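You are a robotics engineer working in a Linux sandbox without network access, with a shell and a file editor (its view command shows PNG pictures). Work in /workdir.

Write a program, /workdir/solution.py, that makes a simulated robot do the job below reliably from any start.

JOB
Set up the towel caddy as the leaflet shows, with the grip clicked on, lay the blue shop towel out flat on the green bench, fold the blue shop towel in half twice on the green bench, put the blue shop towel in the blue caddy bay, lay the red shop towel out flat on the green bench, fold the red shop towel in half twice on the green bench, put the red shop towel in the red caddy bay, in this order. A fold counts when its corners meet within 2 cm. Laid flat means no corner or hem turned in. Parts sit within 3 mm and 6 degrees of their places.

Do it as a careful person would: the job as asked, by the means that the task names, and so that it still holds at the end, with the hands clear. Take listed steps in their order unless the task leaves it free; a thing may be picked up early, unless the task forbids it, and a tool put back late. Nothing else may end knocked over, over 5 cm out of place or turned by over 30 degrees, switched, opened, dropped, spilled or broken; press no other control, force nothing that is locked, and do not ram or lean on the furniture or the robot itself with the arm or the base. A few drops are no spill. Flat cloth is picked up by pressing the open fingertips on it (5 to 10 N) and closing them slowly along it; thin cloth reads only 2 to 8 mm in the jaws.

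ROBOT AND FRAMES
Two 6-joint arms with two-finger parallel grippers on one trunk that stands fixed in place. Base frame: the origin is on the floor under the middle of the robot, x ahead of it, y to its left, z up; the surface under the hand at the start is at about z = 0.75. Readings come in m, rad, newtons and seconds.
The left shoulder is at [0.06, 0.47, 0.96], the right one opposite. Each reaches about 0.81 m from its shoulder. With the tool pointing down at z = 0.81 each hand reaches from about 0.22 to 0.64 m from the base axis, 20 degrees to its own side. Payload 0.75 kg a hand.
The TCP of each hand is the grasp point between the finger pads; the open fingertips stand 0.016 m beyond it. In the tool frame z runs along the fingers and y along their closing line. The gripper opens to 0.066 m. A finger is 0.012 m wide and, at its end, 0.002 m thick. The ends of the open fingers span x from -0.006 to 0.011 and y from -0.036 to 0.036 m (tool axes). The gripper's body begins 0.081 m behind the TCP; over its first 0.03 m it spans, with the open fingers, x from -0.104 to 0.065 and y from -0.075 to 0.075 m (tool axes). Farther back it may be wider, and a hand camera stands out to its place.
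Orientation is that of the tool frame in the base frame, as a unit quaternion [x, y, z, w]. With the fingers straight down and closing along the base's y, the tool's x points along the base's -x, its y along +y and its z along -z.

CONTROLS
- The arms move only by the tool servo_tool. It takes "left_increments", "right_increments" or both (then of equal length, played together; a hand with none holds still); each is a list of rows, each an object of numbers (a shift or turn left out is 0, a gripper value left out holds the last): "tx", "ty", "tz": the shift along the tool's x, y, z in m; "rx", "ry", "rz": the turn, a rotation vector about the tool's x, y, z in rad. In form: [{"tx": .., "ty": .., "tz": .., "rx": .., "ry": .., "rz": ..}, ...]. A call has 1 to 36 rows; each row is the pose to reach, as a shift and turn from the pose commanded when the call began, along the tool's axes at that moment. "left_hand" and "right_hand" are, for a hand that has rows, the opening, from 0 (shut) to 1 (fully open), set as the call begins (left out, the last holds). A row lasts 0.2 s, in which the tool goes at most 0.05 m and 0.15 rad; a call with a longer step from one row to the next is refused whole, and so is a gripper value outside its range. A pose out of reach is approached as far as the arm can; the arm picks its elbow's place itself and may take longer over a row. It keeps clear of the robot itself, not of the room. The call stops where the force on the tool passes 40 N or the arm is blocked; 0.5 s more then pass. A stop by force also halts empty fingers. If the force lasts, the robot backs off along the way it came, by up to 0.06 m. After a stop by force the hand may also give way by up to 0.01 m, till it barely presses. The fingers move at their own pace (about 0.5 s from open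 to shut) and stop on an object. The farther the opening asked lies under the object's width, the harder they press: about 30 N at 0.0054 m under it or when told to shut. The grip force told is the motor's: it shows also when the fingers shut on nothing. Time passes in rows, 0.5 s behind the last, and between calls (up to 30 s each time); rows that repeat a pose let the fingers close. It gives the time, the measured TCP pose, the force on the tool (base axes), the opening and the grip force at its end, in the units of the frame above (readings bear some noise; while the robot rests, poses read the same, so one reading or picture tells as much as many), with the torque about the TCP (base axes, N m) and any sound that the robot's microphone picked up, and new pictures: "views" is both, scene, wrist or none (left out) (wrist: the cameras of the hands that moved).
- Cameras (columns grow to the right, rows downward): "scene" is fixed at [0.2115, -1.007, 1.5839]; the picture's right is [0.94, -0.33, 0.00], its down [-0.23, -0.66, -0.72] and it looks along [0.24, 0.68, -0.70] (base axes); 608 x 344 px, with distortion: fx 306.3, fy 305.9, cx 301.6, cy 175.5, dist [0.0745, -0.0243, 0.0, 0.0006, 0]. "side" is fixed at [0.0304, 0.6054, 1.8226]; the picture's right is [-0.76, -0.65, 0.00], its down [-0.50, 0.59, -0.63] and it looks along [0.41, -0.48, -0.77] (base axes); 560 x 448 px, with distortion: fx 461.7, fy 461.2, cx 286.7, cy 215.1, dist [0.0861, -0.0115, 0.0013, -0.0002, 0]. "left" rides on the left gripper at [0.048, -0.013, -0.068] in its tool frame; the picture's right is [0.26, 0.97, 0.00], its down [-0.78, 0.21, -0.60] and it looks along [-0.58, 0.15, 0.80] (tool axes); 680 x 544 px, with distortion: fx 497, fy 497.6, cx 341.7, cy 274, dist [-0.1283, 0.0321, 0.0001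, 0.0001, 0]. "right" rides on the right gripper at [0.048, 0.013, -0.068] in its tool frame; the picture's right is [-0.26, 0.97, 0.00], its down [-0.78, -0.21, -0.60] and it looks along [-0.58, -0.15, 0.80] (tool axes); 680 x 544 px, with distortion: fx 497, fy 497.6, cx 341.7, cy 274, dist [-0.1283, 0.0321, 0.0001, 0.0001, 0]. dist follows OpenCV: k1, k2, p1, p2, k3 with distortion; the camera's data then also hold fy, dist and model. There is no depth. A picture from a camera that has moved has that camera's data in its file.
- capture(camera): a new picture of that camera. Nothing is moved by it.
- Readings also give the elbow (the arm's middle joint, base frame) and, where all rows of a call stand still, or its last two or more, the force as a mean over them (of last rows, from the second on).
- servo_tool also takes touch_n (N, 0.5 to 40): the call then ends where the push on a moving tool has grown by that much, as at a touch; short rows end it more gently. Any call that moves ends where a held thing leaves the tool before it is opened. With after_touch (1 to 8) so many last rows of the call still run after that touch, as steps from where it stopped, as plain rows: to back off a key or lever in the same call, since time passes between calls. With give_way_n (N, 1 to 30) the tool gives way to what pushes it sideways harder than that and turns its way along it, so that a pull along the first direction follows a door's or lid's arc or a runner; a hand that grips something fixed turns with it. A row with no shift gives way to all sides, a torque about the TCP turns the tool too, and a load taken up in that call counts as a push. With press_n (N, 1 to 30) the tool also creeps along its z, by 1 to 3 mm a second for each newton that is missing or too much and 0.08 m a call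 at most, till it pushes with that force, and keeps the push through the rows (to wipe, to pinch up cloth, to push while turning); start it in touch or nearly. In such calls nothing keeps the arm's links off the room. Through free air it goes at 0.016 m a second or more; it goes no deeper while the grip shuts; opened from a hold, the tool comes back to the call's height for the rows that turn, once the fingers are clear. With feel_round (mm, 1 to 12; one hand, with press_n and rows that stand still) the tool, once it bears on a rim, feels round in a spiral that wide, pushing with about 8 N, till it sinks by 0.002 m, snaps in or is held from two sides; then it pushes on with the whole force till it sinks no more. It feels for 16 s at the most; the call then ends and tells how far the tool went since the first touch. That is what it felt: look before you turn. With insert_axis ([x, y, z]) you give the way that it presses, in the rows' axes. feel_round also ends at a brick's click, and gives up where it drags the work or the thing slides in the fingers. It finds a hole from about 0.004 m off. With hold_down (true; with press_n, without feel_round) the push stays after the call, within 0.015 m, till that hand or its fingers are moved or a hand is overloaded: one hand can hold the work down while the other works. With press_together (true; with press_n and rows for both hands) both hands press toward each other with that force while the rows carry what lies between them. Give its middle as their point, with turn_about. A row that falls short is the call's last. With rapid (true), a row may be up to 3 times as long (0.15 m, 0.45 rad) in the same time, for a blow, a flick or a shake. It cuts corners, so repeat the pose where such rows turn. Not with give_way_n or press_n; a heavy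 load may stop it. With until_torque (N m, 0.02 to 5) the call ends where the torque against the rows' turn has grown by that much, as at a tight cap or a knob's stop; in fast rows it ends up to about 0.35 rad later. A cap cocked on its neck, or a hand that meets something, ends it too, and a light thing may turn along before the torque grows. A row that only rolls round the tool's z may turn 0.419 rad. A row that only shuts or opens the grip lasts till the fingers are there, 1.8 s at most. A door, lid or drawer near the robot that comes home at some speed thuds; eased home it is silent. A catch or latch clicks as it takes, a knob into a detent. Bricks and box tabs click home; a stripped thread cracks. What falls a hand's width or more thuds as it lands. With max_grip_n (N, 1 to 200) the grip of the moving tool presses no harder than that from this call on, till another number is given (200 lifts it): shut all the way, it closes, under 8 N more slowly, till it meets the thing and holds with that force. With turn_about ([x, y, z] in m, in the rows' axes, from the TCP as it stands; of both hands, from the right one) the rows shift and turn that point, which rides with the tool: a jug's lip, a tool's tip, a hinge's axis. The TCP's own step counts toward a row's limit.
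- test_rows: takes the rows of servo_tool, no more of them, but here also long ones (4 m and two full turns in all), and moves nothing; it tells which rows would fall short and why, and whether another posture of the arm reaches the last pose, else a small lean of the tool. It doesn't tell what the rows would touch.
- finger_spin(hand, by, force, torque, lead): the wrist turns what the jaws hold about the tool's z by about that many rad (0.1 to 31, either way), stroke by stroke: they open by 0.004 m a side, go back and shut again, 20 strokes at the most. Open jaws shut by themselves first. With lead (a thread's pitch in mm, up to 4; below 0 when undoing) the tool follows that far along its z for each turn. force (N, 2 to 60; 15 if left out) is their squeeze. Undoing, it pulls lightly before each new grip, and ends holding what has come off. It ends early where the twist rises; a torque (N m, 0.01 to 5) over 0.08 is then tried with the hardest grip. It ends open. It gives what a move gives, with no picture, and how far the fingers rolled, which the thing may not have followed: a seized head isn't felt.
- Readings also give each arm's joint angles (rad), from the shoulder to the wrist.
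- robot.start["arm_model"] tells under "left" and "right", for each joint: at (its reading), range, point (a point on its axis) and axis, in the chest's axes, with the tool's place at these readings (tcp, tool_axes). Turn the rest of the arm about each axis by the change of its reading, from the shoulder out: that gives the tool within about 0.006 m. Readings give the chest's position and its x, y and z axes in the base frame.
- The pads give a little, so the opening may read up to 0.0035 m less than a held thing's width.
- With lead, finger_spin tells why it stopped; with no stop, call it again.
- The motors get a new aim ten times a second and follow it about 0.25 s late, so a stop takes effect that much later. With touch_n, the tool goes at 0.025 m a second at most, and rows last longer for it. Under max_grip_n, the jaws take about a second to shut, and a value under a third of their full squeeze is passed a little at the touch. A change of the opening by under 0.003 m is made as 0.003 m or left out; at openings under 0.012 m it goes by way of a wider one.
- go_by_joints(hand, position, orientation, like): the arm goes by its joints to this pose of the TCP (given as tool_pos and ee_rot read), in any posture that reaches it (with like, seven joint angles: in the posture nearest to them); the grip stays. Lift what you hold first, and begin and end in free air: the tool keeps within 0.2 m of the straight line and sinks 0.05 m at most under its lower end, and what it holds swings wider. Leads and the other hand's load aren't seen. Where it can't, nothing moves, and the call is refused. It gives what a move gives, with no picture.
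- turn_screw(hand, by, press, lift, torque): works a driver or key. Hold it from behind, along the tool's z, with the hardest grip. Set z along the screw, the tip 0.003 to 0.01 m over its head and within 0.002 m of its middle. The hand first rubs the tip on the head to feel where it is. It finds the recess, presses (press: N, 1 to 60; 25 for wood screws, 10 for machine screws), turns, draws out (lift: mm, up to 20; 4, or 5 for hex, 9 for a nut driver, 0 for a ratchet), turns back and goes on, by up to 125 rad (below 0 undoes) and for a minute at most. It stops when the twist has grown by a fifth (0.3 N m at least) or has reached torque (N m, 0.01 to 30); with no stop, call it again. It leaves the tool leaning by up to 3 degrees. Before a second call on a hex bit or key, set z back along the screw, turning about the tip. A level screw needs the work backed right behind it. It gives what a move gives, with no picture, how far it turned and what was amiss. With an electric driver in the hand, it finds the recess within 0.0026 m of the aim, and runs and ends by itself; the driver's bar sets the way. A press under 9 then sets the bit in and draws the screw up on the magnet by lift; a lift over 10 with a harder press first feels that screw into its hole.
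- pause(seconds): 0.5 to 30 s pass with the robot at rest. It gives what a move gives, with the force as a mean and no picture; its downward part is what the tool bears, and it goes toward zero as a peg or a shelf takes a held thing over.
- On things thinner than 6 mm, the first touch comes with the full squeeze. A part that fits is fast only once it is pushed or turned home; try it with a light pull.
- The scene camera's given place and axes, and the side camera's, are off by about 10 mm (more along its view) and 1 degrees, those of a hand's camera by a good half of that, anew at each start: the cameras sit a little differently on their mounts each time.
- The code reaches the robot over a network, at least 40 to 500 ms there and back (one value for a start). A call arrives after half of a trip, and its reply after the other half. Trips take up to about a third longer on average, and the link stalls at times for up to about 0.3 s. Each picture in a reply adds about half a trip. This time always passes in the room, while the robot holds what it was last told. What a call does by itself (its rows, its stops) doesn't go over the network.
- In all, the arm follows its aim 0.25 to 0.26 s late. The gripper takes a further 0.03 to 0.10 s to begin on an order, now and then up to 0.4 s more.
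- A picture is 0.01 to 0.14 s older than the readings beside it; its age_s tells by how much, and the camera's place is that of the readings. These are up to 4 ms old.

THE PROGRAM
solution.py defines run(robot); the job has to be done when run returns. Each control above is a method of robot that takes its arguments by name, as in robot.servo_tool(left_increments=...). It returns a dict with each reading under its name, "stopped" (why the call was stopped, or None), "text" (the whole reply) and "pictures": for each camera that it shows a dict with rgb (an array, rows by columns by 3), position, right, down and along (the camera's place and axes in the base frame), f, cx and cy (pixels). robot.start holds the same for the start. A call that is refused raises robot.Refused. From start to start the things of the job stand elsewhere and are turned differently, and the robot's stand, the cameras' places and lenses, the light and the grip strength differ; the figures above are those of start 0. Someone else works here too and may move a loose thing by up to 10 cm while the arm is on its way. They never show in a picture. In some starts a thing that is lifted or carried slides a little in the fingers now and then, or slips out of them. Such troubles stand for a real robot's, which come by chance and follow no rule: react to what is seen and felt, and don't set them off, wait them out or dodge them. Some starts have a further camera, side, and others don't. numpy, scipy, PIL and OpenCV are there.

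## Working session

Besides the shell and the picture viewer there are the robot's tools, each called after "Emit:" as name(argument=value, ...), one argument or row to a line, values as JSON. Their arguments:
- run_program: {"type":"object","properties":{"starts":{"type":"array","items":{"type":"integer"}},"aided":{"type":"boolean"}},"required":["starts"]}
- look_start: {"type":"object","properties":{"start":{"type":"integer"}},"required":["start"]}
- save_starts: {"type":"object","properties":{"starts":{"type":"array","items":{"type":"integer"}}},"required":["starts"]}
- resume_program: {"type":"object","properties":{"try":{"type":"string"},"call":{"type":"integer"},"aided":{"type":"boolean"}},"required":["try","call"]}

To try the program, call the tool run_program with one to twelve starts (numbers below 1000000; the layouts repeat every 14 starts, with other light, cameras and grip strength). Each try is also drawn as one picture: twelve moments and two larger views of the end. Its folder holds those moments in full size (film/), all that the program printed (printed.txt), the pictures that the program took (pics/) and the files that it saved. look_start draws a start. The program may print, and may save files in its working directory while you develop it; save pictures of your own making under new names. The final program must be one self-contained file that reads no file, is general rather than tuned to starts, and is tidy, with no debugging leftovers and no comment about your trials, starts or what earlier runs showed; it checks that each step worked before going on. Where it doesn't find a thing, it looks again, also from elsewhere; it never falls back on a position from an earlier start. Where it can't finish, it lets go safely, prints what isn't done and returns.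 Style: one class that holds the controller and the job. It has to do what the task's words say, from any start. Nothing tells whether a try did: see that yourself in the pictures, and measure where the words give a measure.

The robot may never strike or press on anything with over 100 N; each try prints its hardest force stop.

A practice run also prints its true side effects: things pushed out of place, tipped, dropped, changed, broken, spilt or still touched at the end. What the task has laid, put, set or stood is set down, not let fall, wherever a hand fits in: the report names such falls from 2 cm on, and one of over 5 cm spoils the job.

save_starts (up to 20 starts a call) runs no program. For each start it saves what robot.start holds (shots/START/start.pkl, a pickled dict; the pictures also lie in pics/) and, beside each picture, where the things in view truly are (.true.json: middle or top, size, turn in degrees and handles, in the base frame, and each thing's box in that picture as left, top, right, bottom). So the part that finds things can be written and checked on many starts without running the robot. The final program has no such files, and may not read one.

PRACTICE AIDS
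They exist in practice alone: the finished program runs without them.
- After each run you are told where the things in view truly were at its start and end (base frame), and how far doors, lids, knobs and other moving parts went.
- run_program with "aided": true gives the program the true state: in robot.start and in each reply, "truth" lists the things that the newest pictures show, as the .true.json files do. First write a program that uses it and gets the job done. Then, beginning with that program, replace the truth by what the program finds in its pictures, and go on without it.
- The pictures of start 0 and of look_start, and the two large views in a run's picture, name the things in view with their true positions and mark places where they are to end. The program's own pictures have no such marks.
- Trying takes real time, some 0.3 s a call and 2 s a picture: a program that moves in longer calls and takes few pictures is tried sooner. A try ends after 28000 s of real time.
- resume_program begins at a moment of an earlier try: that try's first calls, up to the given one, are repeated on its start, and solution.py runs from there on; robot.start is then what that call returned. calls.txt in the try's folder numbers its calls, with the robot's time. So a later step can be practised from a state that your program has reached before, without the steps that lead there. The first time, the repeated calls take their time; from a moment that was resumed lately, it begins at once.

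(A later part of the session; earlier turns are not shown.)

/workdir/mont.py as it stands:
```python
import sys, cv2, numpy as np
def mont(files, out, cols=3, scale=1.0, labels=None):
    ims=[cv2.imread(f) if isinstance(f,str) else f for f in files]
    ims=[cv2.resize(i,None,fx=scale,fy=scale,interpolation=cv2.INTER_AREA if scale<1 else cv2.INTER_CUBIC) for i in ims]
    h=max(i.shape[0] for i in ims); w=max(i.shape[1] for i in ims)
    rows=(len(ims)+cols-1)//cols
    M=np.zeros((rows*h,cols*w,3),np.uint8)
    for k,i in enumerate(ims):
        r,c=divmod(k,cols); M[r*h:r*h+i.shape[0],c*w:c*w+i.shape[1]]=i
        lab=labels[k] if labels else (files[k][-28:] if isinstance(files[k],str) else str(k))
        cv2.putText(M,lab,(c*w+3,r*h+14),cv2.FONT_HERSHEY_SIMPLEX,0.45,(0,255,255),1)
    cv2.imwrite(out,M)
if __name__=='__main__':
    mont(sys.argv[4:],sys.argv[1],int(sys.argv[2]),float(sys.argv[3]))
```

```bash
cd /workdir && cat wm.py; ls runs/078_start224 runs/078_start224/pics | grep -v "^o_\|pkl" | head -40; python3 - <<'E'
import sys,glob,re,numpy as np
def arr(l,tag): return np.array(eval('[['+l.split(tag)[1].split('[[',1)[1].lstrip('[').split(']]')[0]+']]'),float)
for d in sorted(glob.glob('runs/078*')):
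    T=open(d+'/log.txt').read(); k=d[14:]
    for part in T.split('VARIANT')[1:]:
        L=part.split('\n')
        I=[i for i,l in enumerate(L) if 'TRUE plumb' in l]
        if not I: continue
        i=I[-1]; A=arr([x for x in L[:i] if 'SEEN' in x][-1],'TRUE'); P=arr(L[i],'plumb')
        o=np.argsort(-A[:,0]); BO,LI=sorted(o[:2],key=lambda k:-A[k,2]); TO,UI=sorted(o[2:],key=lambda k:-A[k,2])
        pin=[x for x in L[:i] if '] pinched' in x][-1].split('pinched')[1]
        sk=[x.split()[-1] for x in L if '] skew' in x]
        sp=[x.split('spans')[1].split('[')[0] for x in L[:i] if 'spans' in x][-2:]
        print(k,L[0].split()[0],'BO,LI,UI,TO',BO,LI,UI,TO,'LI-BO',(A[LI]-A[BO]).astype(int),'UI-TO',(A[UI]-A[TO]).astype(int),'plumb',P[[BO,LI,UI,TO],2].astype(int),'skew',sk,re.findall(r'\], (0\.\d+)',pin))
E
```

```text
# wm.py RUN starts tags [crop]
import sys,glob,cv2,numpy as np
from mont import mont
run,starts,tags=sys.argv[1],sys.argv[2].split(','),sys.argv[3].split(','); F=[];L=[]
x0,x1,y0,y1=map(int,sys.argv[4].split(',')) if len(sys.argv)>4 else (0,680,0,544)
for k in starts:
    for t in tags:
        f=glob.glob(f'runs/{run}_start{k}/w_*_{t}_r.png'); im=cv2.imread(f[0]) if f else np.zeros((544,680,3),np.uint8)
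        im=im[y0:y1,x0:x1].astype(float); g=im.max(2); im=np.clip(255*(im/np.percentile(g,97))**.9,0,255).astype(np.uint8)
        F.append(im); L.append(k+' '+t)
cols=int(sys.argv[5]) if len(sys.argv)>5 else len(tags)
mont(F,'v/a.png',cols,min(1.5,1560/cols/(x1-x0)),L)
runs/078_start224:
calls.txt
film
film.png
log.txt
pics
printed.txt
solution.py
views
w_blue_bpinched_r.png
w_blue_bseed_r.png
w_red_rpinched_r.png
w_red_rseed_r.png

runs/078_start224/pics:
000_left.json
000_left.png
000_right.json
000_right.png
000_scene.json
000_scene.png
000_side.json
000_side.png
003_right.json
003_right.png
006_right.json
006_right.png
008_right.json
008_right.png
011_right.json
011_right.png
013_right.json
013_right.png
016_right.json
016_right.png
018_right.json
018_right.png
021_right.json
021_right.png
023_right.json
221 blue BO,LI,UI,TO 3 0 1 2 LI-BO [ 3 -3 -8] UI-TO [ 2 -1 -7] plumb [39 33 32 37] skew ['-13.7', '-12.0', '-3.5', '-0.261'] ['0.0082', '0.0043']
221 red BO,LI,UI,TO 3 0 1 2 LI-BO [ 2 -1 -2] UI-TO [ 3 -4 -8] plumb [33 28 29 34] skew ['-2.1', '1.4', '4.8', '4.8'] ['0.0035', '0.0047']
222 blue BO,LI,UI,TO 3 0 1 2 LI-BO [-1 -3 -2] UI-TO [ 0  1 -5] plumb [29 26  9 19] skew ['-10.0', '-10.0', '-2.7', '3.3'] ['0.0035', '0.0099']
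222 red BO,LI,UI,TO 3 0 1 2 LI-BO [ 3 -1 -6] UI-TO [  0  -2 -10] plumb [31 26 26 32] skew ['-0.783', '-3.6', '0.234', '4.3'] ['0.0064', '0.0084']
223 blue BO,LI,UI,TO 3 0 1 2 LI-BO [ 3 -3 -8] UI-TO [ 3 -4 -1] plumb [29  1  1 16] skew ['-13.4', '-8.8', '-1.3', '-0.303'] ['0.0089', '0.0092']
224 blue BO,LI,UI,TO 3 0 1 2 LI-BO [ 4 -3 -8] UI-TO [ 2 -1 -1] plumb [36 20 30 31] skew ['-15.4', '-13.2', '-5.7', '-1.5'] ['0.0076', '0.0038']
224 red BO,LI,UI,TO 3 0 1 2 LI-BO [ 6  0 -2] UI-TO [  1  -5 -13] plumb [33 16 29 32] skew ['0.238', '3.1', '-0.79', '-3.3'] ['0.0034', '0.0042']
225 blue BO,LI,UI,TO 3 0 1 2 LI-BO [  5  -3 -10] UI-TO [ 4 -2 -6] plumb [30 13 29 62] skew ['-12.4', '-11.1', '-5.0', '-0.729'] ['0.0032', '0.004']
225 red BO,LI,UI,TO 3 0 1 2 LI-BO [  4  -8 -16] UI-TO [ -1  -7 -13] plumb [32 30 25 35] skew ['-4.2', '-3.2', '1.7', '1.7'] ['0.0032', '0.004']
226 blue BO,LI,UI,TO 3 0 1 2 LI-BO [ 2  1 -1] UI-TO [ 5 -1 -6] plumb [32 16 32 33] skew ['-10.8', '-7.5', '-2.4', '-0.145'] ['0.0032', '0.0048']
226 red BO,LI,UI,TO 3 0 1 2 LI-BO [ 3 -3 -3] UI-TO [ 1 -6 -9] plumb [31 27 28 33] skew ['-3.6', '-3.7', '0.846', '1.3'] ['0.0037', '0.0051']
227 blue BO,LI,UI,TO 3 0 1 2 LI-BO [-1 -6 -2] UI-TO [-2 -1 -7] plumb [30 27 14 41] skew ['-12.3', '-6.6', '1.2', '2.5'] ['0.008', '0.0042']
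227 red BO,LI,UI,TO 3 0 1 2 LI-BO [  8  -6 -17] UI-TO [ 1 -2 -8] plumb [38 27 28 33] skew ['-5.1', '-3.0', '2.1', '2.1'] ['0.007', '0.0043']
228 blue BO,LI,UI,TO 3 0 1 2 LI-BO [ 2 -3 -2] UI-TO [ 2  0 -5] plumb [29 15 32 34] skew ['-9.7', '-8.2', '-3.0', '0.422'] ['0.0053', '0.0038']
228 red BO,LI,UI,TO 3 0 1 2 LI-BO [ 3 -1 -4] UI-TO [ 1 -3 -9] plumb [33 15 34 41] skew ['-4.2', '-5.4', '2.3', '2.3'] ['0.0038', '0.004']
229 blue BO,LI,UI,TO 3 0 1 2 LI-BO [ 4 -3 -7] UI-TO [ 3  0 -7] plumb [30 16 28 32] skew ['-19.0', '-23.5', '-5.8', '-3.0'] ['0.0069', '0.0043']
229 red BO,LI,UI,TO 3 0 1 2 LI-BO [  7  -5 -17] UI-TO [  0  -2 -10] plumb [36 27 28 35] skew ['-6.5', '-5.5', '-2.8', '2.4'] ['0.0036', '0.0069']
230 blue BO,LI,UI,TO 3 0 1 2 LI-BO [-1 -5 -2] UI-TO [-1  2 -7] plumb [32 29 32 33] skew ['-10.8', '-9.7', '-2.1', '2.5'] ['0.0043', '0.0046']
230 red BO,LI,UI,TO 3 0 1 2 LI-BO [  4  -4 -14] UI-TO [ 2 -2 -7] plumb [37 31 32 37] skew ['-3.0', '2.3', '2.3', '2.3'] ['0.0036', '0.0046']
231 blue BO,LI,UI,TO 3 0 1 2 LI-BO [ 1 -2 -2] UI-TO [ 3 -2 -6] plumb [29 15 30 35] skew ['-12.4', '-7.5', '-3.2', '0.538'] ['0.0032', '0.004']
231 red BO,LI,UI,TO 3 0 1 2 LI-BO [ 1 -1 -6] UI-TO [ 1  0 -8] plumb [44 30 31 35] skew ['-3.9', '-6.1', '2.2', '2.2'] ['0.0034', '0.0042']
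232 blue BO,LI,UI,TO 3 0 1 2 LI-BO [ 5 -3 -8] UI-TO [ 3 -3 -7] plumb [33 16 37 38] skew ['-11.2', '-13.3', '-5.8', '-0.0532'] ['0.0034', '0.0037']
232 red BO,LI,UI,TO 3 0 1 2 LI-BO [ 0 -1 -6] UI-TO [  0   0 -13] plumb [33 30 28 34] skew ['-1.7', '-4.1', '2.2', '2.2'] ['0.0034', '0.0041']
```

```bash
cd /workdir && python3 wm.py 078 221,230,224,225,226,228,229,231,232,222,227,223 bseed,bpinched 140,540,60,400 4
```

```text
(no output)
```

View /workdir/v/a.png

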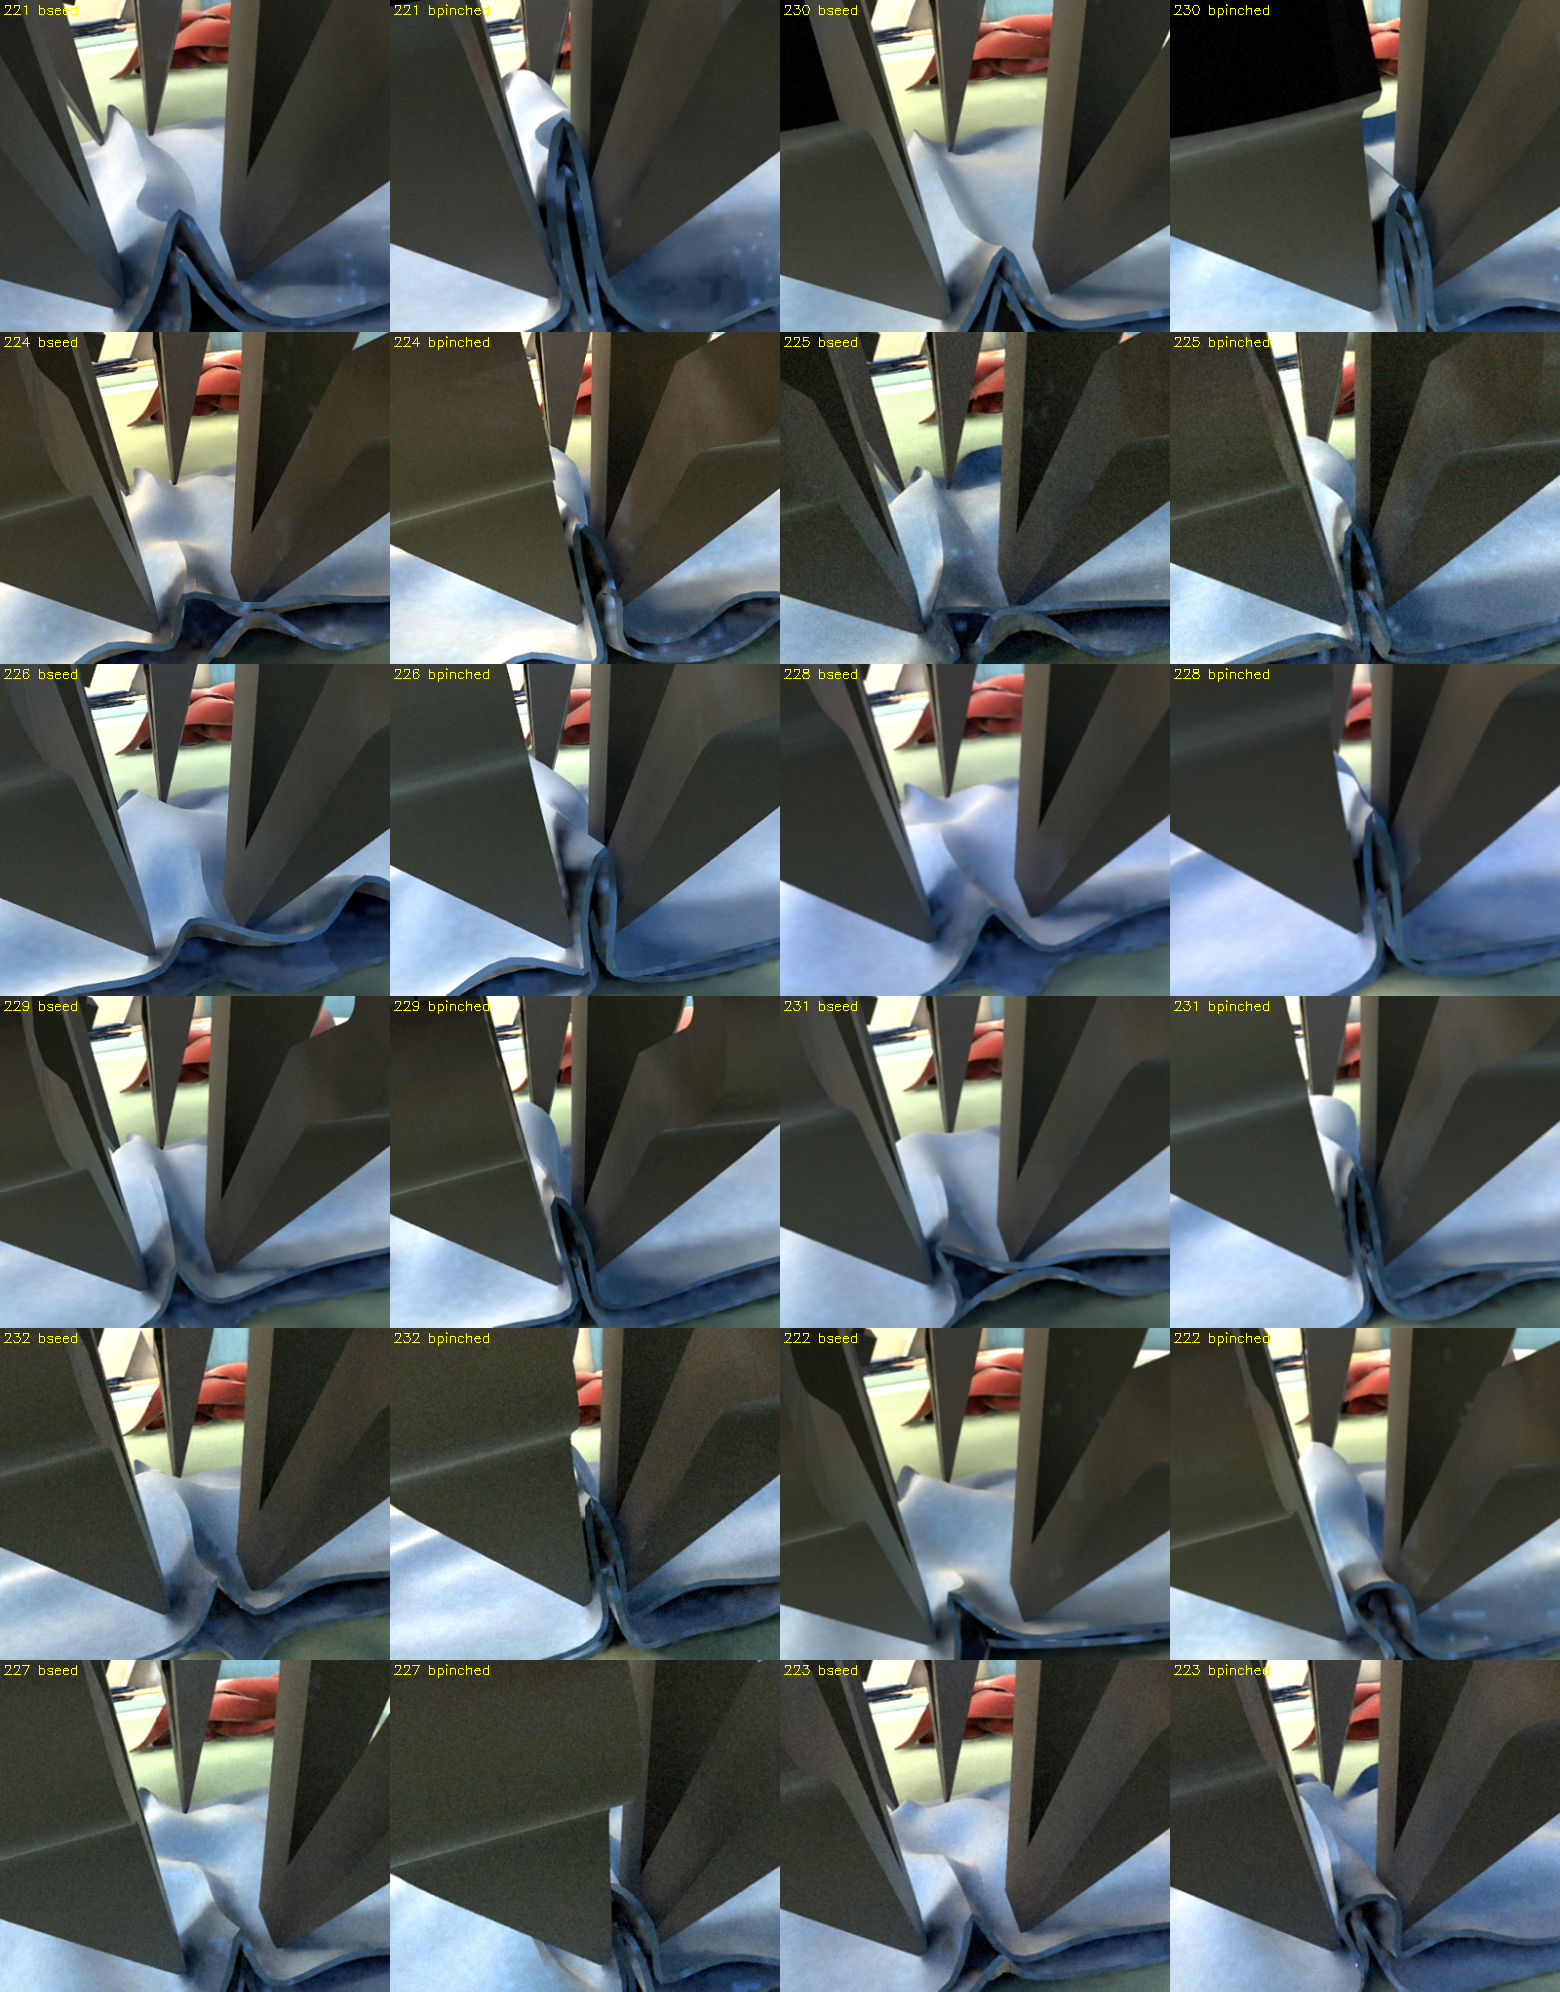

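```bash
cd /workdir && python3 wm.py 078 221,222,225,226,227,229,230,231,232,224,228 rseed,rpinched 140,540,160,460 4; cat exp11.py | head -60
```

```text
from exp6 import *
REC=[dict(n='L0'),dict(n='Lp',d=.03),dict(n='Lm',d=-.03),dict(n='fast11',sq=200,inset=.011),dict(n='fast',sq=200),dict(n='steep',F=4,sq=200,pitch=.72,inset=.014)]
class Done(Exception): pass
class Exp11(Dev):
    def truth(s,tag): pass
    def corners(s):
        s.robot.capture(camera='side' if s.has_side else 'scene'); return np.array(s.true(s.colour+' shop towel')['own_corners'])
    def level(s,g,h='right',F=10):
        T=[-.05,-.025,0,.025,.05,.025,0,-.025,-.05]; out=[]
        s.move({h:raised(s.grip_pose(g,tilt=T[0]),.04)},grip={h:1.0})
        s.touch_down({h:s.grip_pose(g,tilt=T[0])},F)
        axis=np.cross(g.inward,UP); R0=s.grip_pose(g)[1]
        for k,t in enumerate(T):
            s.follow({h:[s.grip_pose(g,tilt=t)]*2},forces={h:-F*UP})
            p=s.pose(h); out.append((t,turn_of(p[1]@R0.T)@axis,fingertips_of(p)[2]-fingertips_of(s.grip_pose(g))[2],np.array(s.state[h+'_torque'])@axis,s.state[h+'_contact_force'][2]))
        o=np.array(out); c=np.arange(-.05,.05,.001)
        e=[np.std(o[:,2]-.033*np.hypot(o[:,1]-t,.008)) for t in c]; t0=c[np.argmin(e)]
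        s.log('LEVEL',round(t0*1000),'rms',round(min(e)*1000,2),'t',(o[:,1]*1000).round().astype(int),'z',(o[:,2]*1e4).round().astype(int),'tq',(o[:,3]*100).round().astype(int),'F',o[:,4].round().astype(int))
        s.move({h:raised(s.grip_pose(g,tilt=t0),.02)},.1)
        return t0
    def trial(s,node,n,F=8,d=0.0,sq=30,pitch=.55,inset=.020,w=.038):
        A=s.corners(); o=np.argsort(-A[:,0]); far,near=at(A[o[:2]].mean(0),0),at(A[o[2:]].mean(0),0); ahead=unit(far-near); left=np.cross(UP,ahead)
        p=far-(10-node)*SIDE/20*ahead if node>0 else near+(10+node)*SIDE/20*ahead
        g=SimpleNamespace(point=p+inset*left,along=left,inward=ahead,pitch=pitch)
        s.park('left'); s.jump('right',raised(s.grip_pose(g),.06))
        t0=s.level(g); P=s.grip_pose(g,tilt=t0+d)
        s.move({'right':raised(P,.03)},grip={'right':w/JAW},max_grip_n=sq)
        s.touch_down({'right':P},F); f=s.state['right_contact_force']; a=gap(P,s.pose('right'))
        st=s.hold(['right'],2,grip={'right':.019/JAW},max_grip_n=sq); b=gap(P,s.pose('right'))
        B=s.corners(); far=o[:2][np.argsort(A[o[:2],2])]; near=o[2:][np.argsort(A[o[2:],2])]
        s.log('TRIAL',n,node,'t0',round(t0*1000),'Fz',f[2],'gap',(a[[0,2,3,4]]*1000).round().astype(int),(b[[0,2,3,4]]*1000).round().astype(int),'w',s.width('right'),st,'draw',((B-A)[far]@ahead*1000).round().astype(int),((B-A)[near]@ahead*1000).round().astype(int))
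        im=s.robot.capture(camera='right')['pictures']['right']['rgb']; cv2.imwrite(f'w_blue_{n}_r.png',np.ascontiguousarray(im[::-1,::-1,::-1]))
        s.follow({'right':[P]*2},forces={'right':-6*UP},grip={'right':(w+.003)/JAW},max_grip_n=30)
        s.move({'right':raised(P,.06)},.15)
    def fold(s,towel,folds):
        if folds==1 and abs(s.square_of(towel,SIDE/2)[1])<.3:
            for k,node in enumerate((0,3,-3,6,-6,8)):
                try: s.trial(node,**REC[(k+K)%6])
                except (JobError,s.robot.Refused) as e: s.log('TROUBLE',node,e)
            raise Done
        return super().fold(towel,folds)
```

View /workdir/v/a.png

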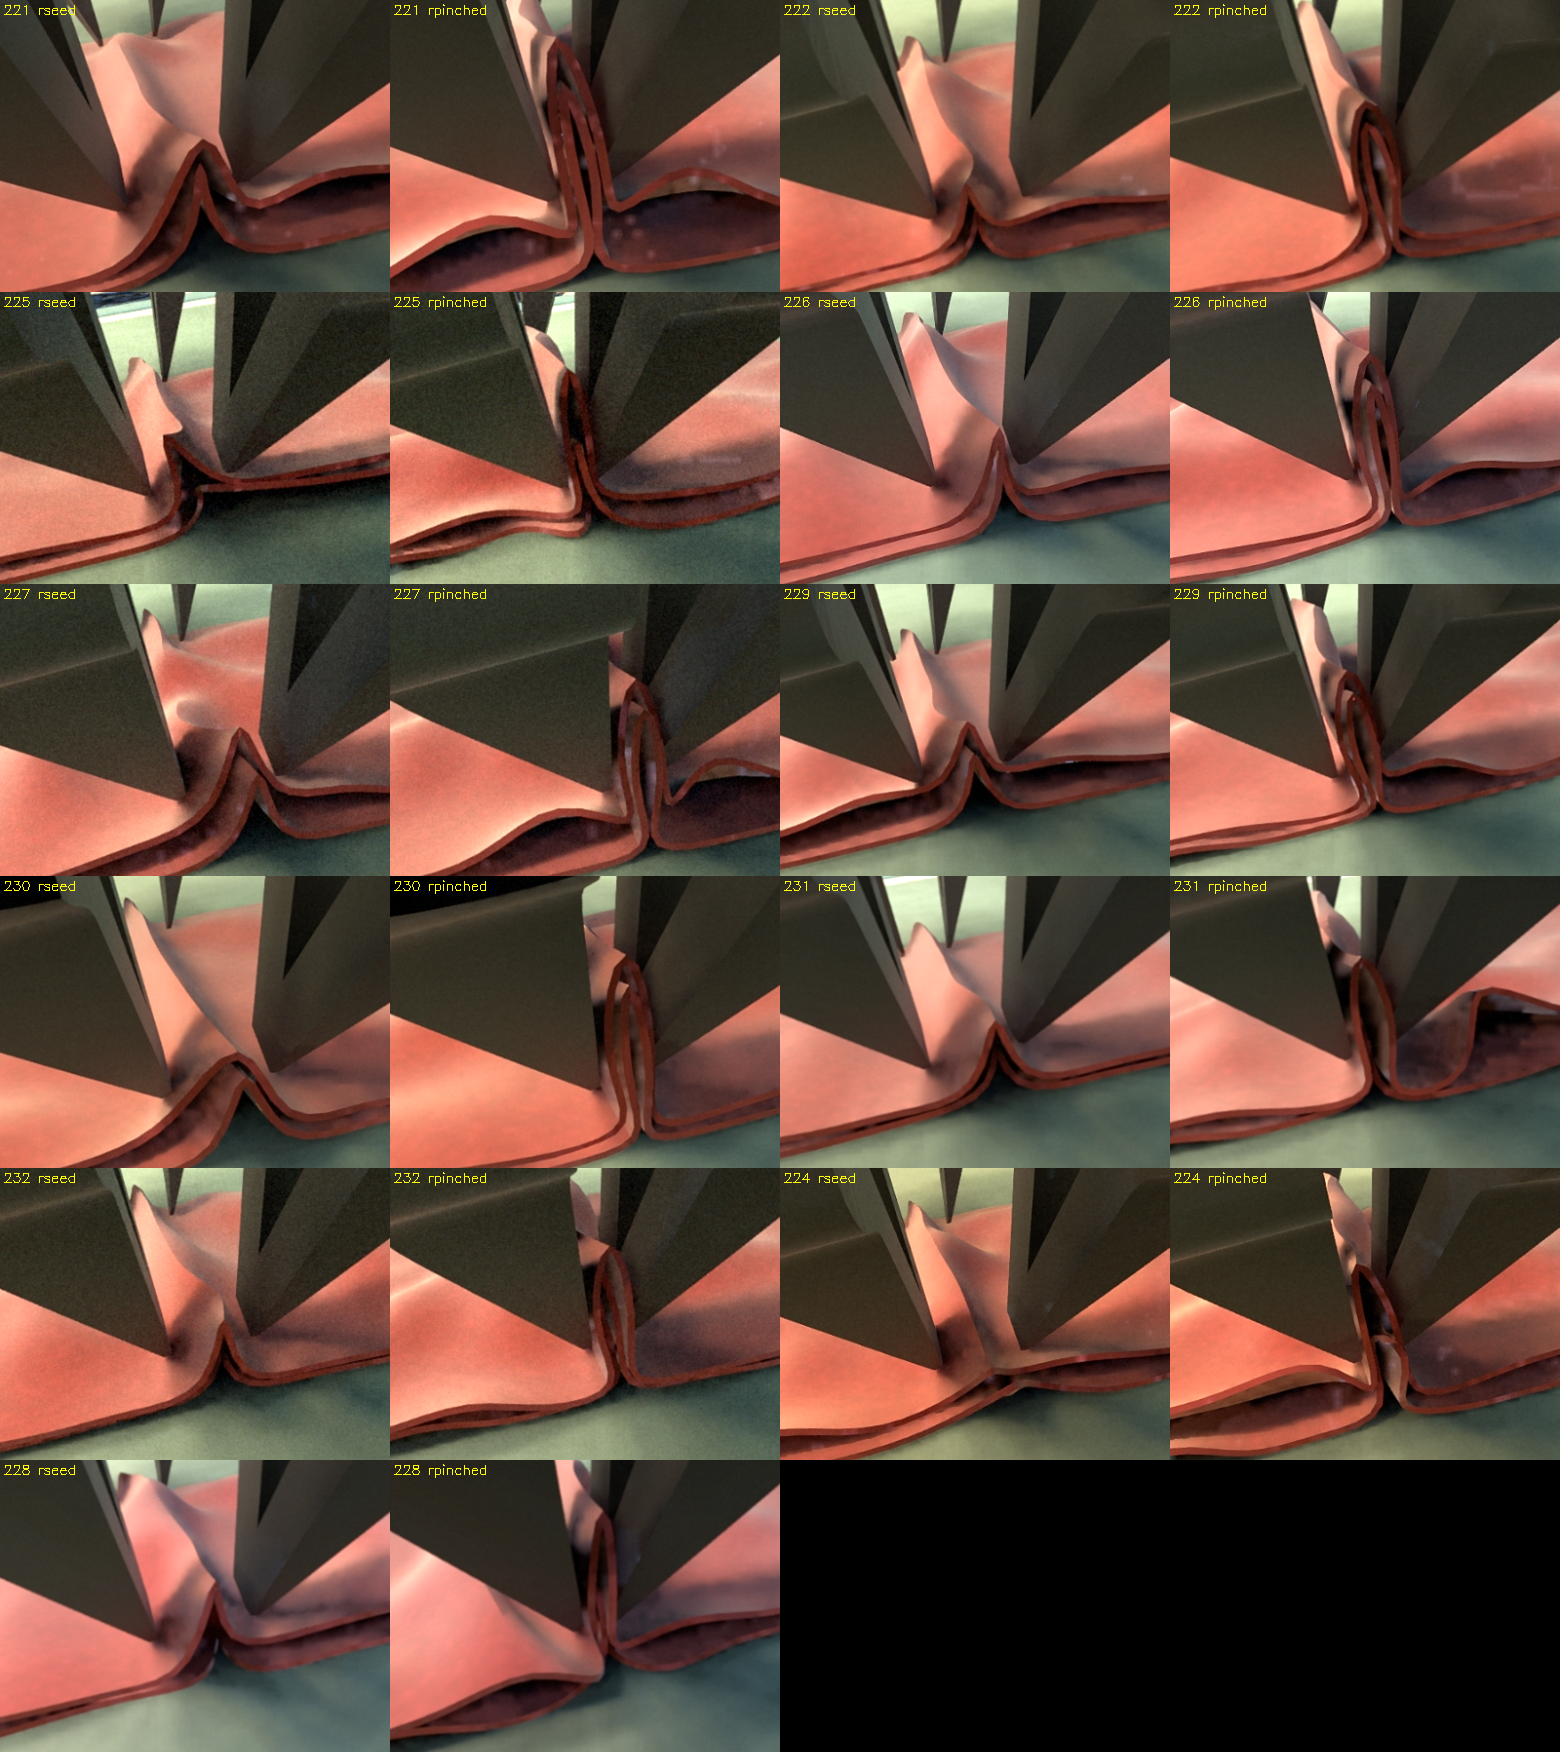

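```bash
cd /workdir && python3 wm.py 078 221,230,224,225,226,228,229,231,232,222,227,223 bseed 60,620,220,520 3; python3 - <<'E'
import glob,cv2,re,numpy as np
from mont import mont
F=[];L=[]
for d in sorted(glob.glob('runs/078*')):
    T=open(d+'/log.txt').read()
    part=T.split('VARIANT')[1].split('\n')
    i=[i for i,l in enumerate(part) if 'TRUE plumb' in l][-1]
    n=int([x for x in part[:i] if 'SEEN' in x][-1][1:].split()[0])
    im=cv2.imread(f'{d}/o_{n:03d}.png'); F.append(im); L.append(d[-3:])
print(F[0].shape)
mont(F,'v/b.png',4,390/F[0].shape[1],L)
E
```

```text
(401, 400, 3)
```

View /workdir/v/a.png

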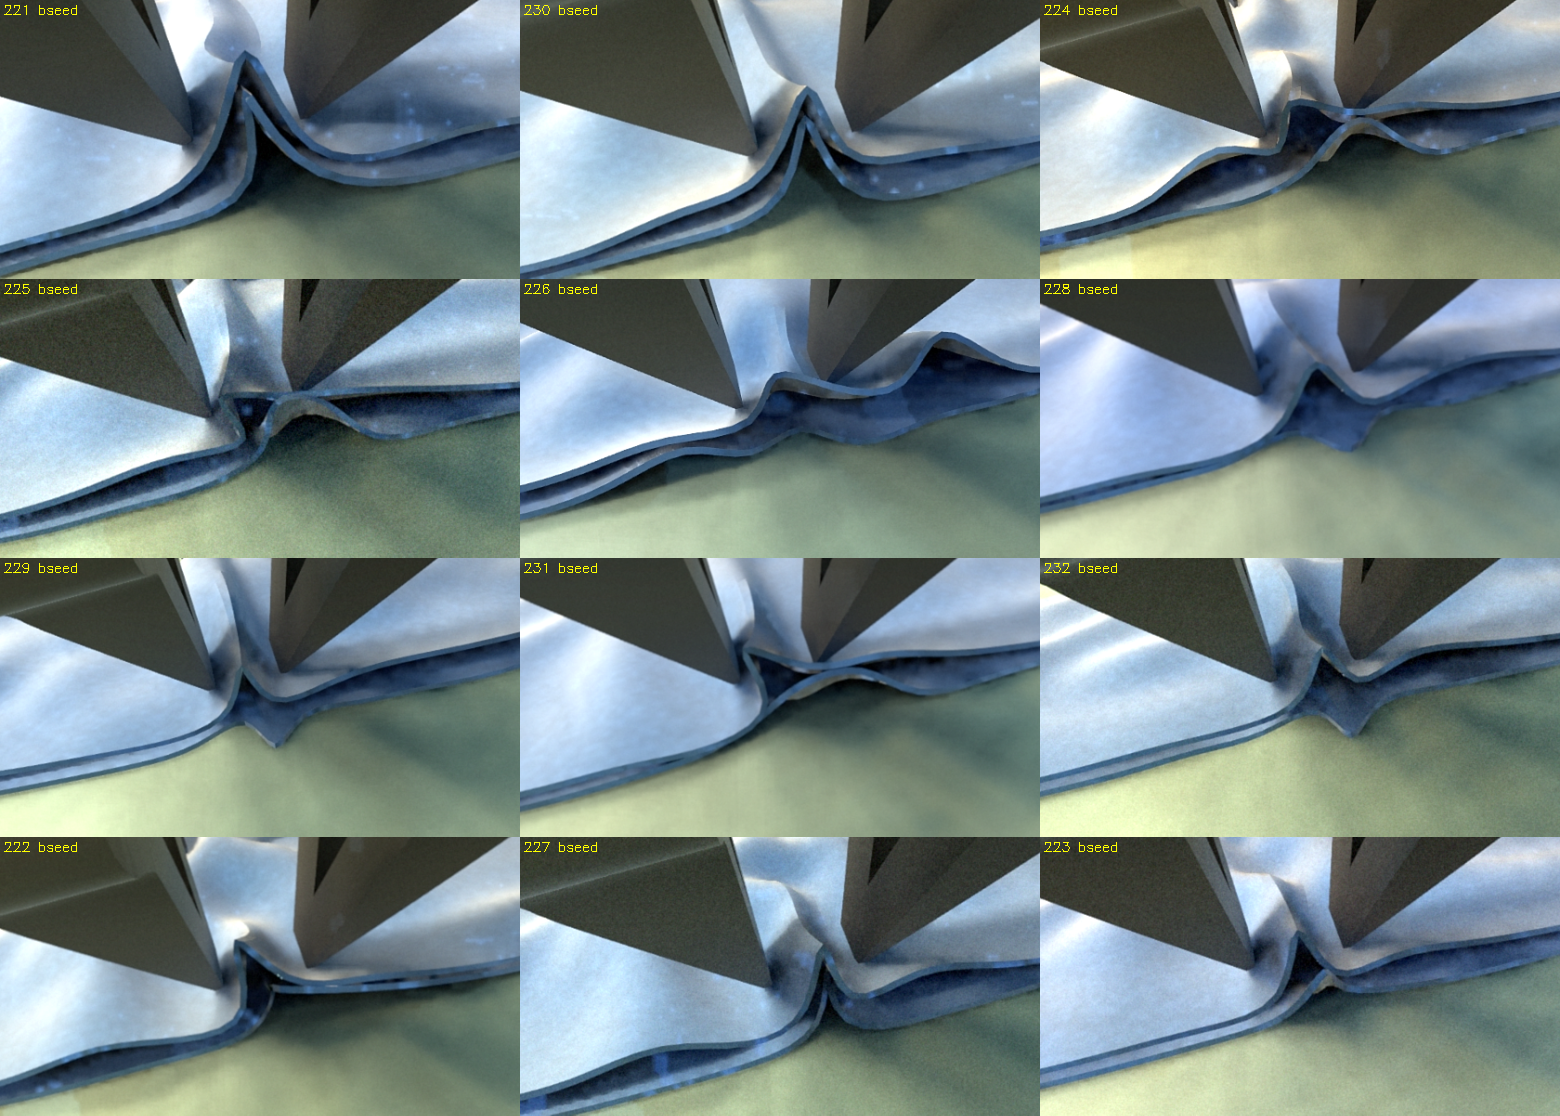

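View /workdir/v/b.png

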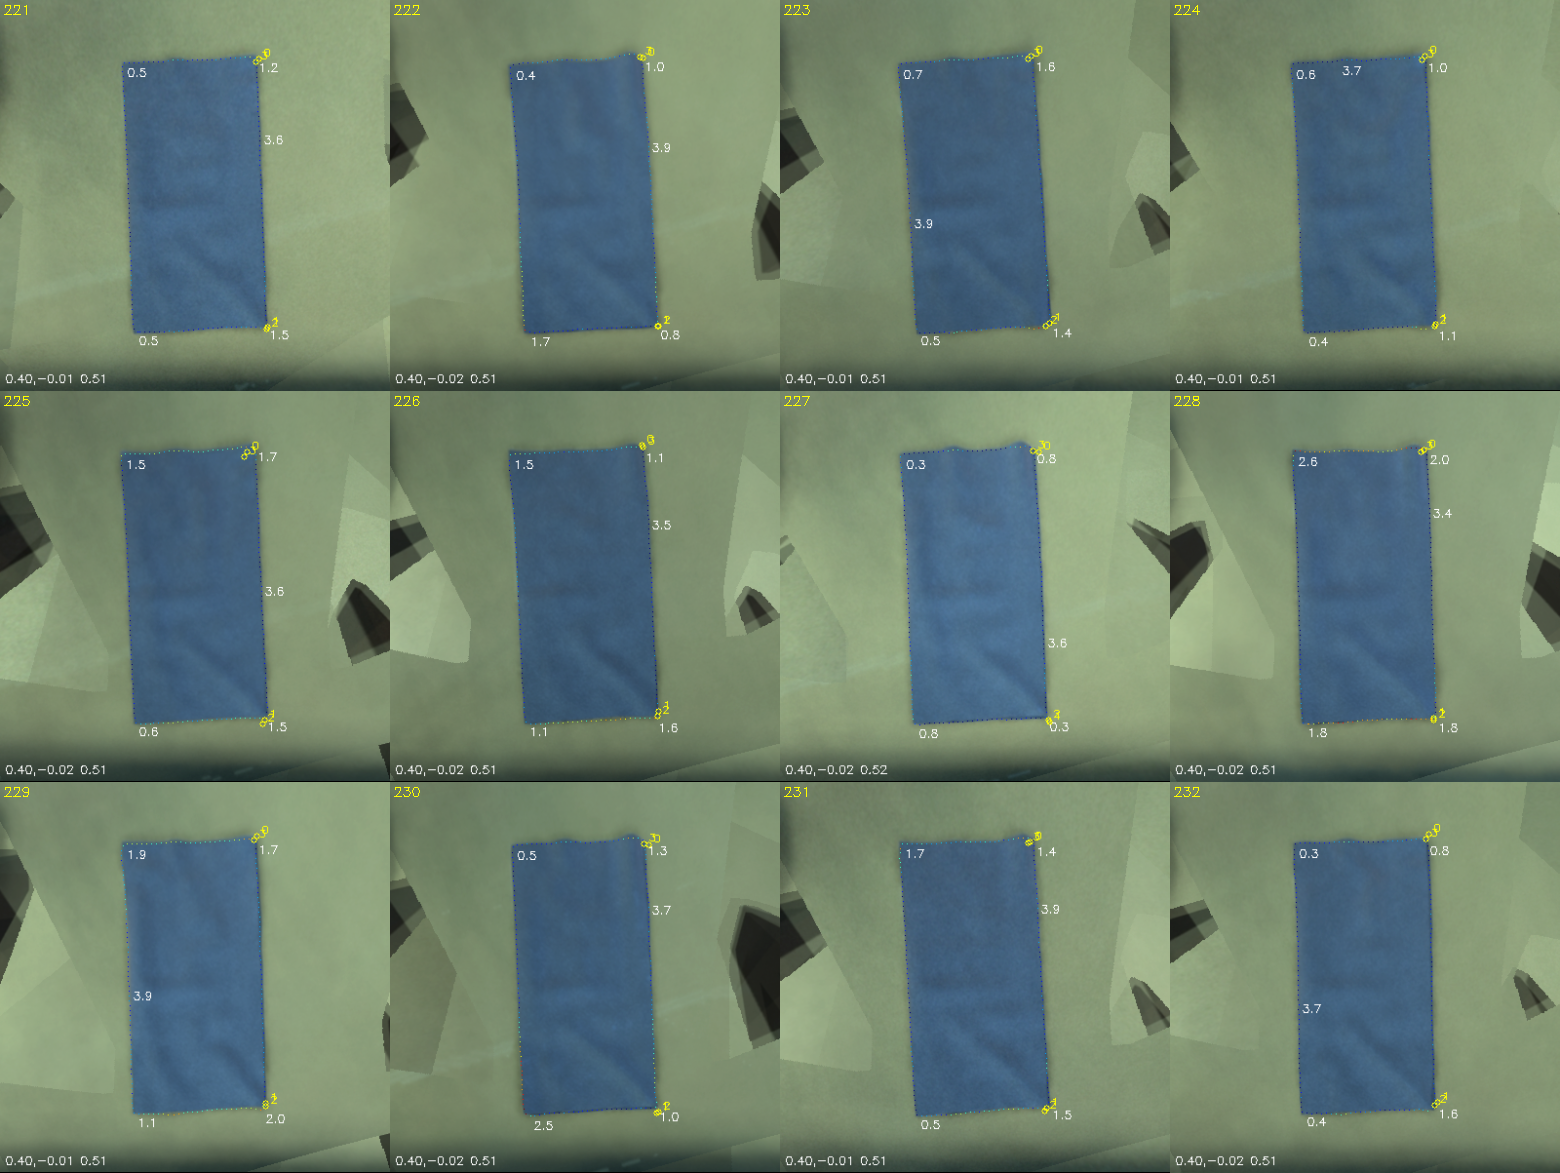

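```bash
cd /workdir && python3 - <<'E'
import sys,glob,re,numpy as np
f=lambda a:str(np.round(a).astype(int).tolist()).replace(' ','')
def arr(l,tag): return np.array(eval('[['+l.split(tag)[1].split('[[',1)[1].lstrip('[').split(']]')[0]+']]'),float)
for d in sorted(glob.glob('runs/078*')):
    T=open(d+'/log.txt').read(); k=d[14:]
    for part in T.split('VARIANT')[1:]:
        L=part.split('\n')
        sh=[x.split('sheared')[1] for x in L if 'sheared' in x]
        sk=[x.split()[-1] for x in L if '] skew' in x]
        i=[i for i,l in enumerate(L) if '] skew' in l][-1]
        A=arr([x for x in L[:i] if 'SEEN' in x][-1],'TRUE')
        e=A[3]-A[2]+A[0]-A[1]; e[2]=0; e/=np.linalg.norm(e); ts=((A[2]+A[3])/2-(A[0]+A[1])/2)@e
        print(k,L[0].split()[0],sk,sh,'true',round(ts,1),A[:,2].astype(int))
print()
for d in sorted(glob.glob('runs/078*')):
    T=open(d+'/log.txt').read(); k=d[14:]
    for part in T.split('VARIANT')[1:]:
        L=part.split('\n')
        I=[i for i,l in enumerate(L) if 'TRUE scooped' in l]
        if not I: continue
        i=I[-1]; A=arr([x for x in L[:i] if 'SEEN' in x][-1],'TRUE'); S=arr(L[i],'scooped'); B=arr([x for x in L[i:] if 'TRUE in bay' in x][0],'in bay'); E=arr([x for x in L[i:] if 'SEEN' in x][-1],'TRUE')
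        K=[0,1,2]
        print(k,L[0].split()[0],*[n+f((C[K]-C[3])[:,1])+f((C[K]-C[3])[:,0]) for n,C in zip(('stage','scoop','held','end'),(A,S,B,E))],'move',f((S-A)[[3,0,1,2],1]),f((E-B)[[3,0,1,2],1]),[x.split()[-1] for x in L[i:] if '] width' in x])
E
```

```text
221 blue ['-13.7', '-12.0', '-3.5', '-0.261'] [' 17.0 9.0 6.5', ' 8.5 6.0 4.7'] true -3.5 [2 1 6 7]
221 red ['-2.1', '1.4', '4.8', '4.8'] [' 3.6 4.5 3.8'] true 3.2 [1 5 8 5]
222 blue ['-10.0', '-10.0', '-2.7', '3.3'] [' 15.0 7.5 6.0', ' 7.7 6.0 3.8'] true 1.0 [2 4 4 1]
222 red ['-0.783', '-3.6', '0.234', '4.3'] [' 8.6 6.0 3.7', ' 4.8 6.0 4.2'] true -1.5 [ 1 14  8  6]
223 blue ['-13.4', '-8.8', '-1.3', '-0.303'] [' 13.8 10.5 5.4', ' 6.3 6.0 2.9'] true -1.5 [2 1 1 7]
224 blue ['-15.4', '-13.2', '-5.7', '-1.5'] [' 18.2 9.0 7.0', ' 10.7 7.5 5.7'] true -3.5 [2 5 1 7]
224 red ['0.238', '3.1', '-0.79', '-3.3'] [' -8.1 7.5 4.2', ' -4.2 4.5 2.6'] true -3.5 [ 1  9 13  1]
225 blue ['-12.4', '-11.1', '-5.0', '-0.729'] [' 16.1 7.5 6.3', ' 10.0 7.5 4.4'] true -4.0 [2 5 6 9]
225 red ['-4.2', '-3.2', '1.7', '1.7'] [' 8.2 6.0 4.1', ' 3.3 4.5 2.2'] true -1.6 [ 1  9 11 17]
226 blue ['-10.8', '-7.5', '-2.4', '-0.145'] [' 12.5 9.0 5.6', ' 7.4 6.0 4.1'] true -4.0 [1 4 5 1]
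226 red ['-3.6', '-3.7', '0.846', '1.3'] [' 8.7 7.5 4.4', ' 4.2 4.5 2.0'] true 0.6 [ 1 10  8  2]
227 blue ['-12.3', '-6.6', '1.2', '2.5'] [' 11.6 10.5 5.9', ' 3.8 6.0 2.0'] true -0.5 [1 4 6 1]
227 red ['-5.1', '-3.0', '2.1', '2.1'] [' 8.0 7.5 4.2'] true -6.4 [ 1 11  8 16]
228 blue ['-9.7', '-8.2', '-3.0', '0.422'] [' 13.2 9.0 5.5', ' 8.0 6.0 4.0'] true -2.4 [2 5 4 1]
228 red ['-4.2', '-5.4', '2.3', '2.3'] [' 10.4 9.0 6.1'] true -0.5 [ 1 10  8  4]
229 blue ['-19.0', '-23.5', '-5.8', '-3.0'] [' 28.5 13.5 12.9', ' 10.8 6.0 4.6'] true -6.0 [2 2 6 9]
229 red ['-6.5', '-5.5', '-2.8', '2.4'] [' 10.5 6.0 4.3', ' 7.8 6.0 5.1'] true -2.5 [ 1  5  8 17]
230 blue ['-10.8', '-9.7', '-2.1', '2.5'] [' 14.7 9.0 7.6', ' 7.1 7.5 3.7'] true -0.5 [2 5 6 1]
230 red ['-3.0', '2.3', '2.3', '2.3'] [] true -3.0 [ 1  9  7 13]
231 blue ['-12.4', '-7.5', '-3.2', '0.538'] [' 12.5 7.5 5.0', ' 8.2 6.0 4.3'] true -2.0 [2 5 6 1]
231 red ['-3.9', '-6.1', '2.2', '2.2'] [' 11.1 9.0 5.4'] true -0.5 [ 1 12  8  5]
232 blue ['-11.2', '-13.3', '-5.8', '-0.0532'] [' 18.3 10.5 7.0', ' 10.8 10.5 6.3'] true -1.4 [3 4 6 8]
232 red ['-1.7', '-4.1', '2.2', '2.2'] [' 9.1 9.0 4.6'] true -1.1 [ 1 11  9  6]

221 blue stage[10,11,8][0,7,5] scoop[11,12,8][1,8,8] held[-3,0,-17][-6,1,-6] end[-2,1,-14][-5,2,-6] move [1,2,2,1] [2,3,3,5] ['0.0051']
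221 red stage[6,5,4][1,2,4] scoop[6,5,-8][1,2,5] held[-13,-15,-29][0,-1,3] end[-12,-14,-15][-1,-2,3] move [-2,-2,-2,-14] [1,2,2,15] ['0.0035']
222 blue stage[7,29,19][2,19,10] scoop[8,33,22][1,17,10] held[3,23,7][-3,14,5] end[2,23,9][-2,15,5] move [-6,-5,-2,-3] [3,2,3,5] ['0.0038']
222 red stage[5,8,0][-1,6,2] scoop[6,8,-8][-1,6,-3] held[1,3,-20][-4,3,-7] end[1,3,-18][-3,3,-8] move [-1,0,-1,-9] [2,2,2,4] ['0.007']
224 blue stage[20,4,7][9,-3,-1] scoop[20,6,7][11,-2,0] held[-14,-30,-26][0,-4,0] end[-14,-30,-25][0,-5,-3] move [4,4,6,4] [1,1,1,2] ['0.0042']
224 red stage[19,0,1][4,-2,2] scoop[19,0,0][4,-1,3] held[-20,-40,-39][-13,-18,-16] end[-19,-39,-39][-13,-19,-16] move [-5,-5,-5,-6] [0,1,1,0] ['0.0042']
225 blue stage[22,4,3][5,-6,-6] scoop[22,5,-4][6,-6,-5] held[17,-2,-18][3,-5,-8] end[18,-1,-17][3,-5,-8] move [5,5,6,-2] [0,1,1,1] ['0.0032']
225 red stage[4,15,11][-4,7,7] scoop[5,18,8][-5,4,5] held[-2,6,-16][-6,1,-5] end[-2,5,-16][-6,2,-4] move [-16,-15,-13,-19] [3,3,2,3] ['0.0061']
226 blue stage[18,6,7][11,-3,-4] scoop[19,6,-2][10,-4,-1] held[11,-4,-18][7,-7,-12] end[11,-4,-10][7,-7,-12] move [-4,-3,-4,-13] [1,1,1,9] ['0.0031']
226 red stage[4,7,1][-1,2,5] scoop[5,7,-5][0,4,5] held[-14,-13,-30][-8,-4,-5] end[-12,-11,-26][-7,-3,-5] move [-3,-2,-3,-9] [0,2,2,4] ['0.0039']
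227 blue stage[7,20,-5][-1,-11,-31] scoop[8,21,-3][-1,-12,-29] held[2,16,-7][-1,-1,-20] end[3,16,-3][-2,-2,-22] move [-5,-4,-4,-3] [1,2,1,5] ['0.0038']
227 red stage[17,17,15][-17,-15,-16] scoop[18,18,15][-16,-15,-16] held[-14,-15,-17][-9,-9,-9] end[-12,-13,-14][-8,-8,-9] move [-4,-3,-3,-4] [2,4,4,5] ['0.0038']
228 blue stage[18,6,6][12,-2,-1] scoop[16,6,-6][13,-2,-5] held[11,-8,-24][5,-9,-17] end[11,-6,-19][5,-10,-18] move [4,2,4,-8] [2,2,4,7] ['0.0032']
228 red stage[18,-2,-8][12,-4,-10] scoop[17,-1,-15][13,-4,-14] held[3,-16,-33][9,-3,-12] end[2,-16,-32][9,-4,-14] move [2,1,3,-5] [2,1,2,3] ['0.0029']
229 blue stage[19,4,4][6,-2,-3] scoop[17,5,1][9,-2,-3] held[9,-8,-12][3,17,14] end[8,-5,-7][4,17,16] move [10,8,11,7] [1,0,4,6] ['0.004']
229 red stage[6,9,6][0,8,7] scoop[6,11,8][1,10,9] held[-14,-12,-13][-4,5,5] end[-13,-11,-11][-4,4,5] move [2,2,4,4] [0,1,1,2] ['0.0059']
230 blue stage[5,8,7][-2,0,-1] scoop[5,9,-4][-2,0,-3] held[1,0,-17][-3,-3,-11] end[1,0,-7][-3,-4,-10] move [2,2,3,-9] [2,2,2,12] ['0.0036']
230 red stage[6,5,1][0,3,2] scoop[6,5,-5][1,4,0] held[-3,-1,-20][-5,-1,-8] end[-3,-1,-14][-5,-1,-9] move [-1,-1,-1,-7] [1,1,1,7] ['0.0078']
231 blue stage[17,6,1][13,1,0] scoop[16,6,0][14,2,1] held[0,-14,-31][3,-5,-11] end[0,-14,-30][2,-5,-11] move [1,0,1,0] [1,1,1,2] ['0.0089']
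231 red stage[19,20,21][7,12,11] scoop[20,21,23][6,11,11] held[-5,-2,0][-8,0,1] end[-4,-1,1][-9,0,0] move [-9,-8,-8,-7] [5,6,6,6] ['0.0047']
232 blue stage[22,4,7][11,-4,-2] scoop[22,4,7][11,-3,-1] held[-4,-19,-16][-11,-19,-16] end[-3,-19,-15][-11,-20,-18] move [-5,-5,-5,-5] [2,3,2,3] ['0.0037']
232 red stage[6,9,4][1,7,3] scoop[6,9,-9][1,8,-3] held[0,-6,-28][0,17,1] end[0,-4,-22][0,18,0] move [-3,-3,-3,-16] [4,4,6,10] ['0.0034']
```

```bash
cd /workdir && python3 - <<'E'
import glob,cv2,re,os,numpy as np
from mont import mont
F=[];L=[]
for k,c in ((221,0),(221,1),(224,0),(226,1),(229,1),(230,0),(230,1),(232,1)):
    d=f'runs/078_start{k}'; part=open(d+'/log.txt').read().split('VARIANT')[1+c].split('\n')
    n=int([x for x in part if '] bay' in x][-1][1:].split()[0]); m=int([x for x in part if 'TRUE in bay' in x][-1][1:].split()[0])
    P=sorted(p for p in glob.glob(d+'/pics/*_right.png') if m<int(os.path.basename(p)[:3])<=n)
    im=cv2.imread(P[-1]); F.append(im); L.append(f'{k} {c}')
    print([x.split(']]')[1][:30] for x in part if 'SEEN' in x][-2:])
mont(F,'v/a.png',4,.57,L)
E
```

```text
Traceback (most recent call last):
  File "<stdin>", line 8, in <module>
IndexError: list index out of range
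```

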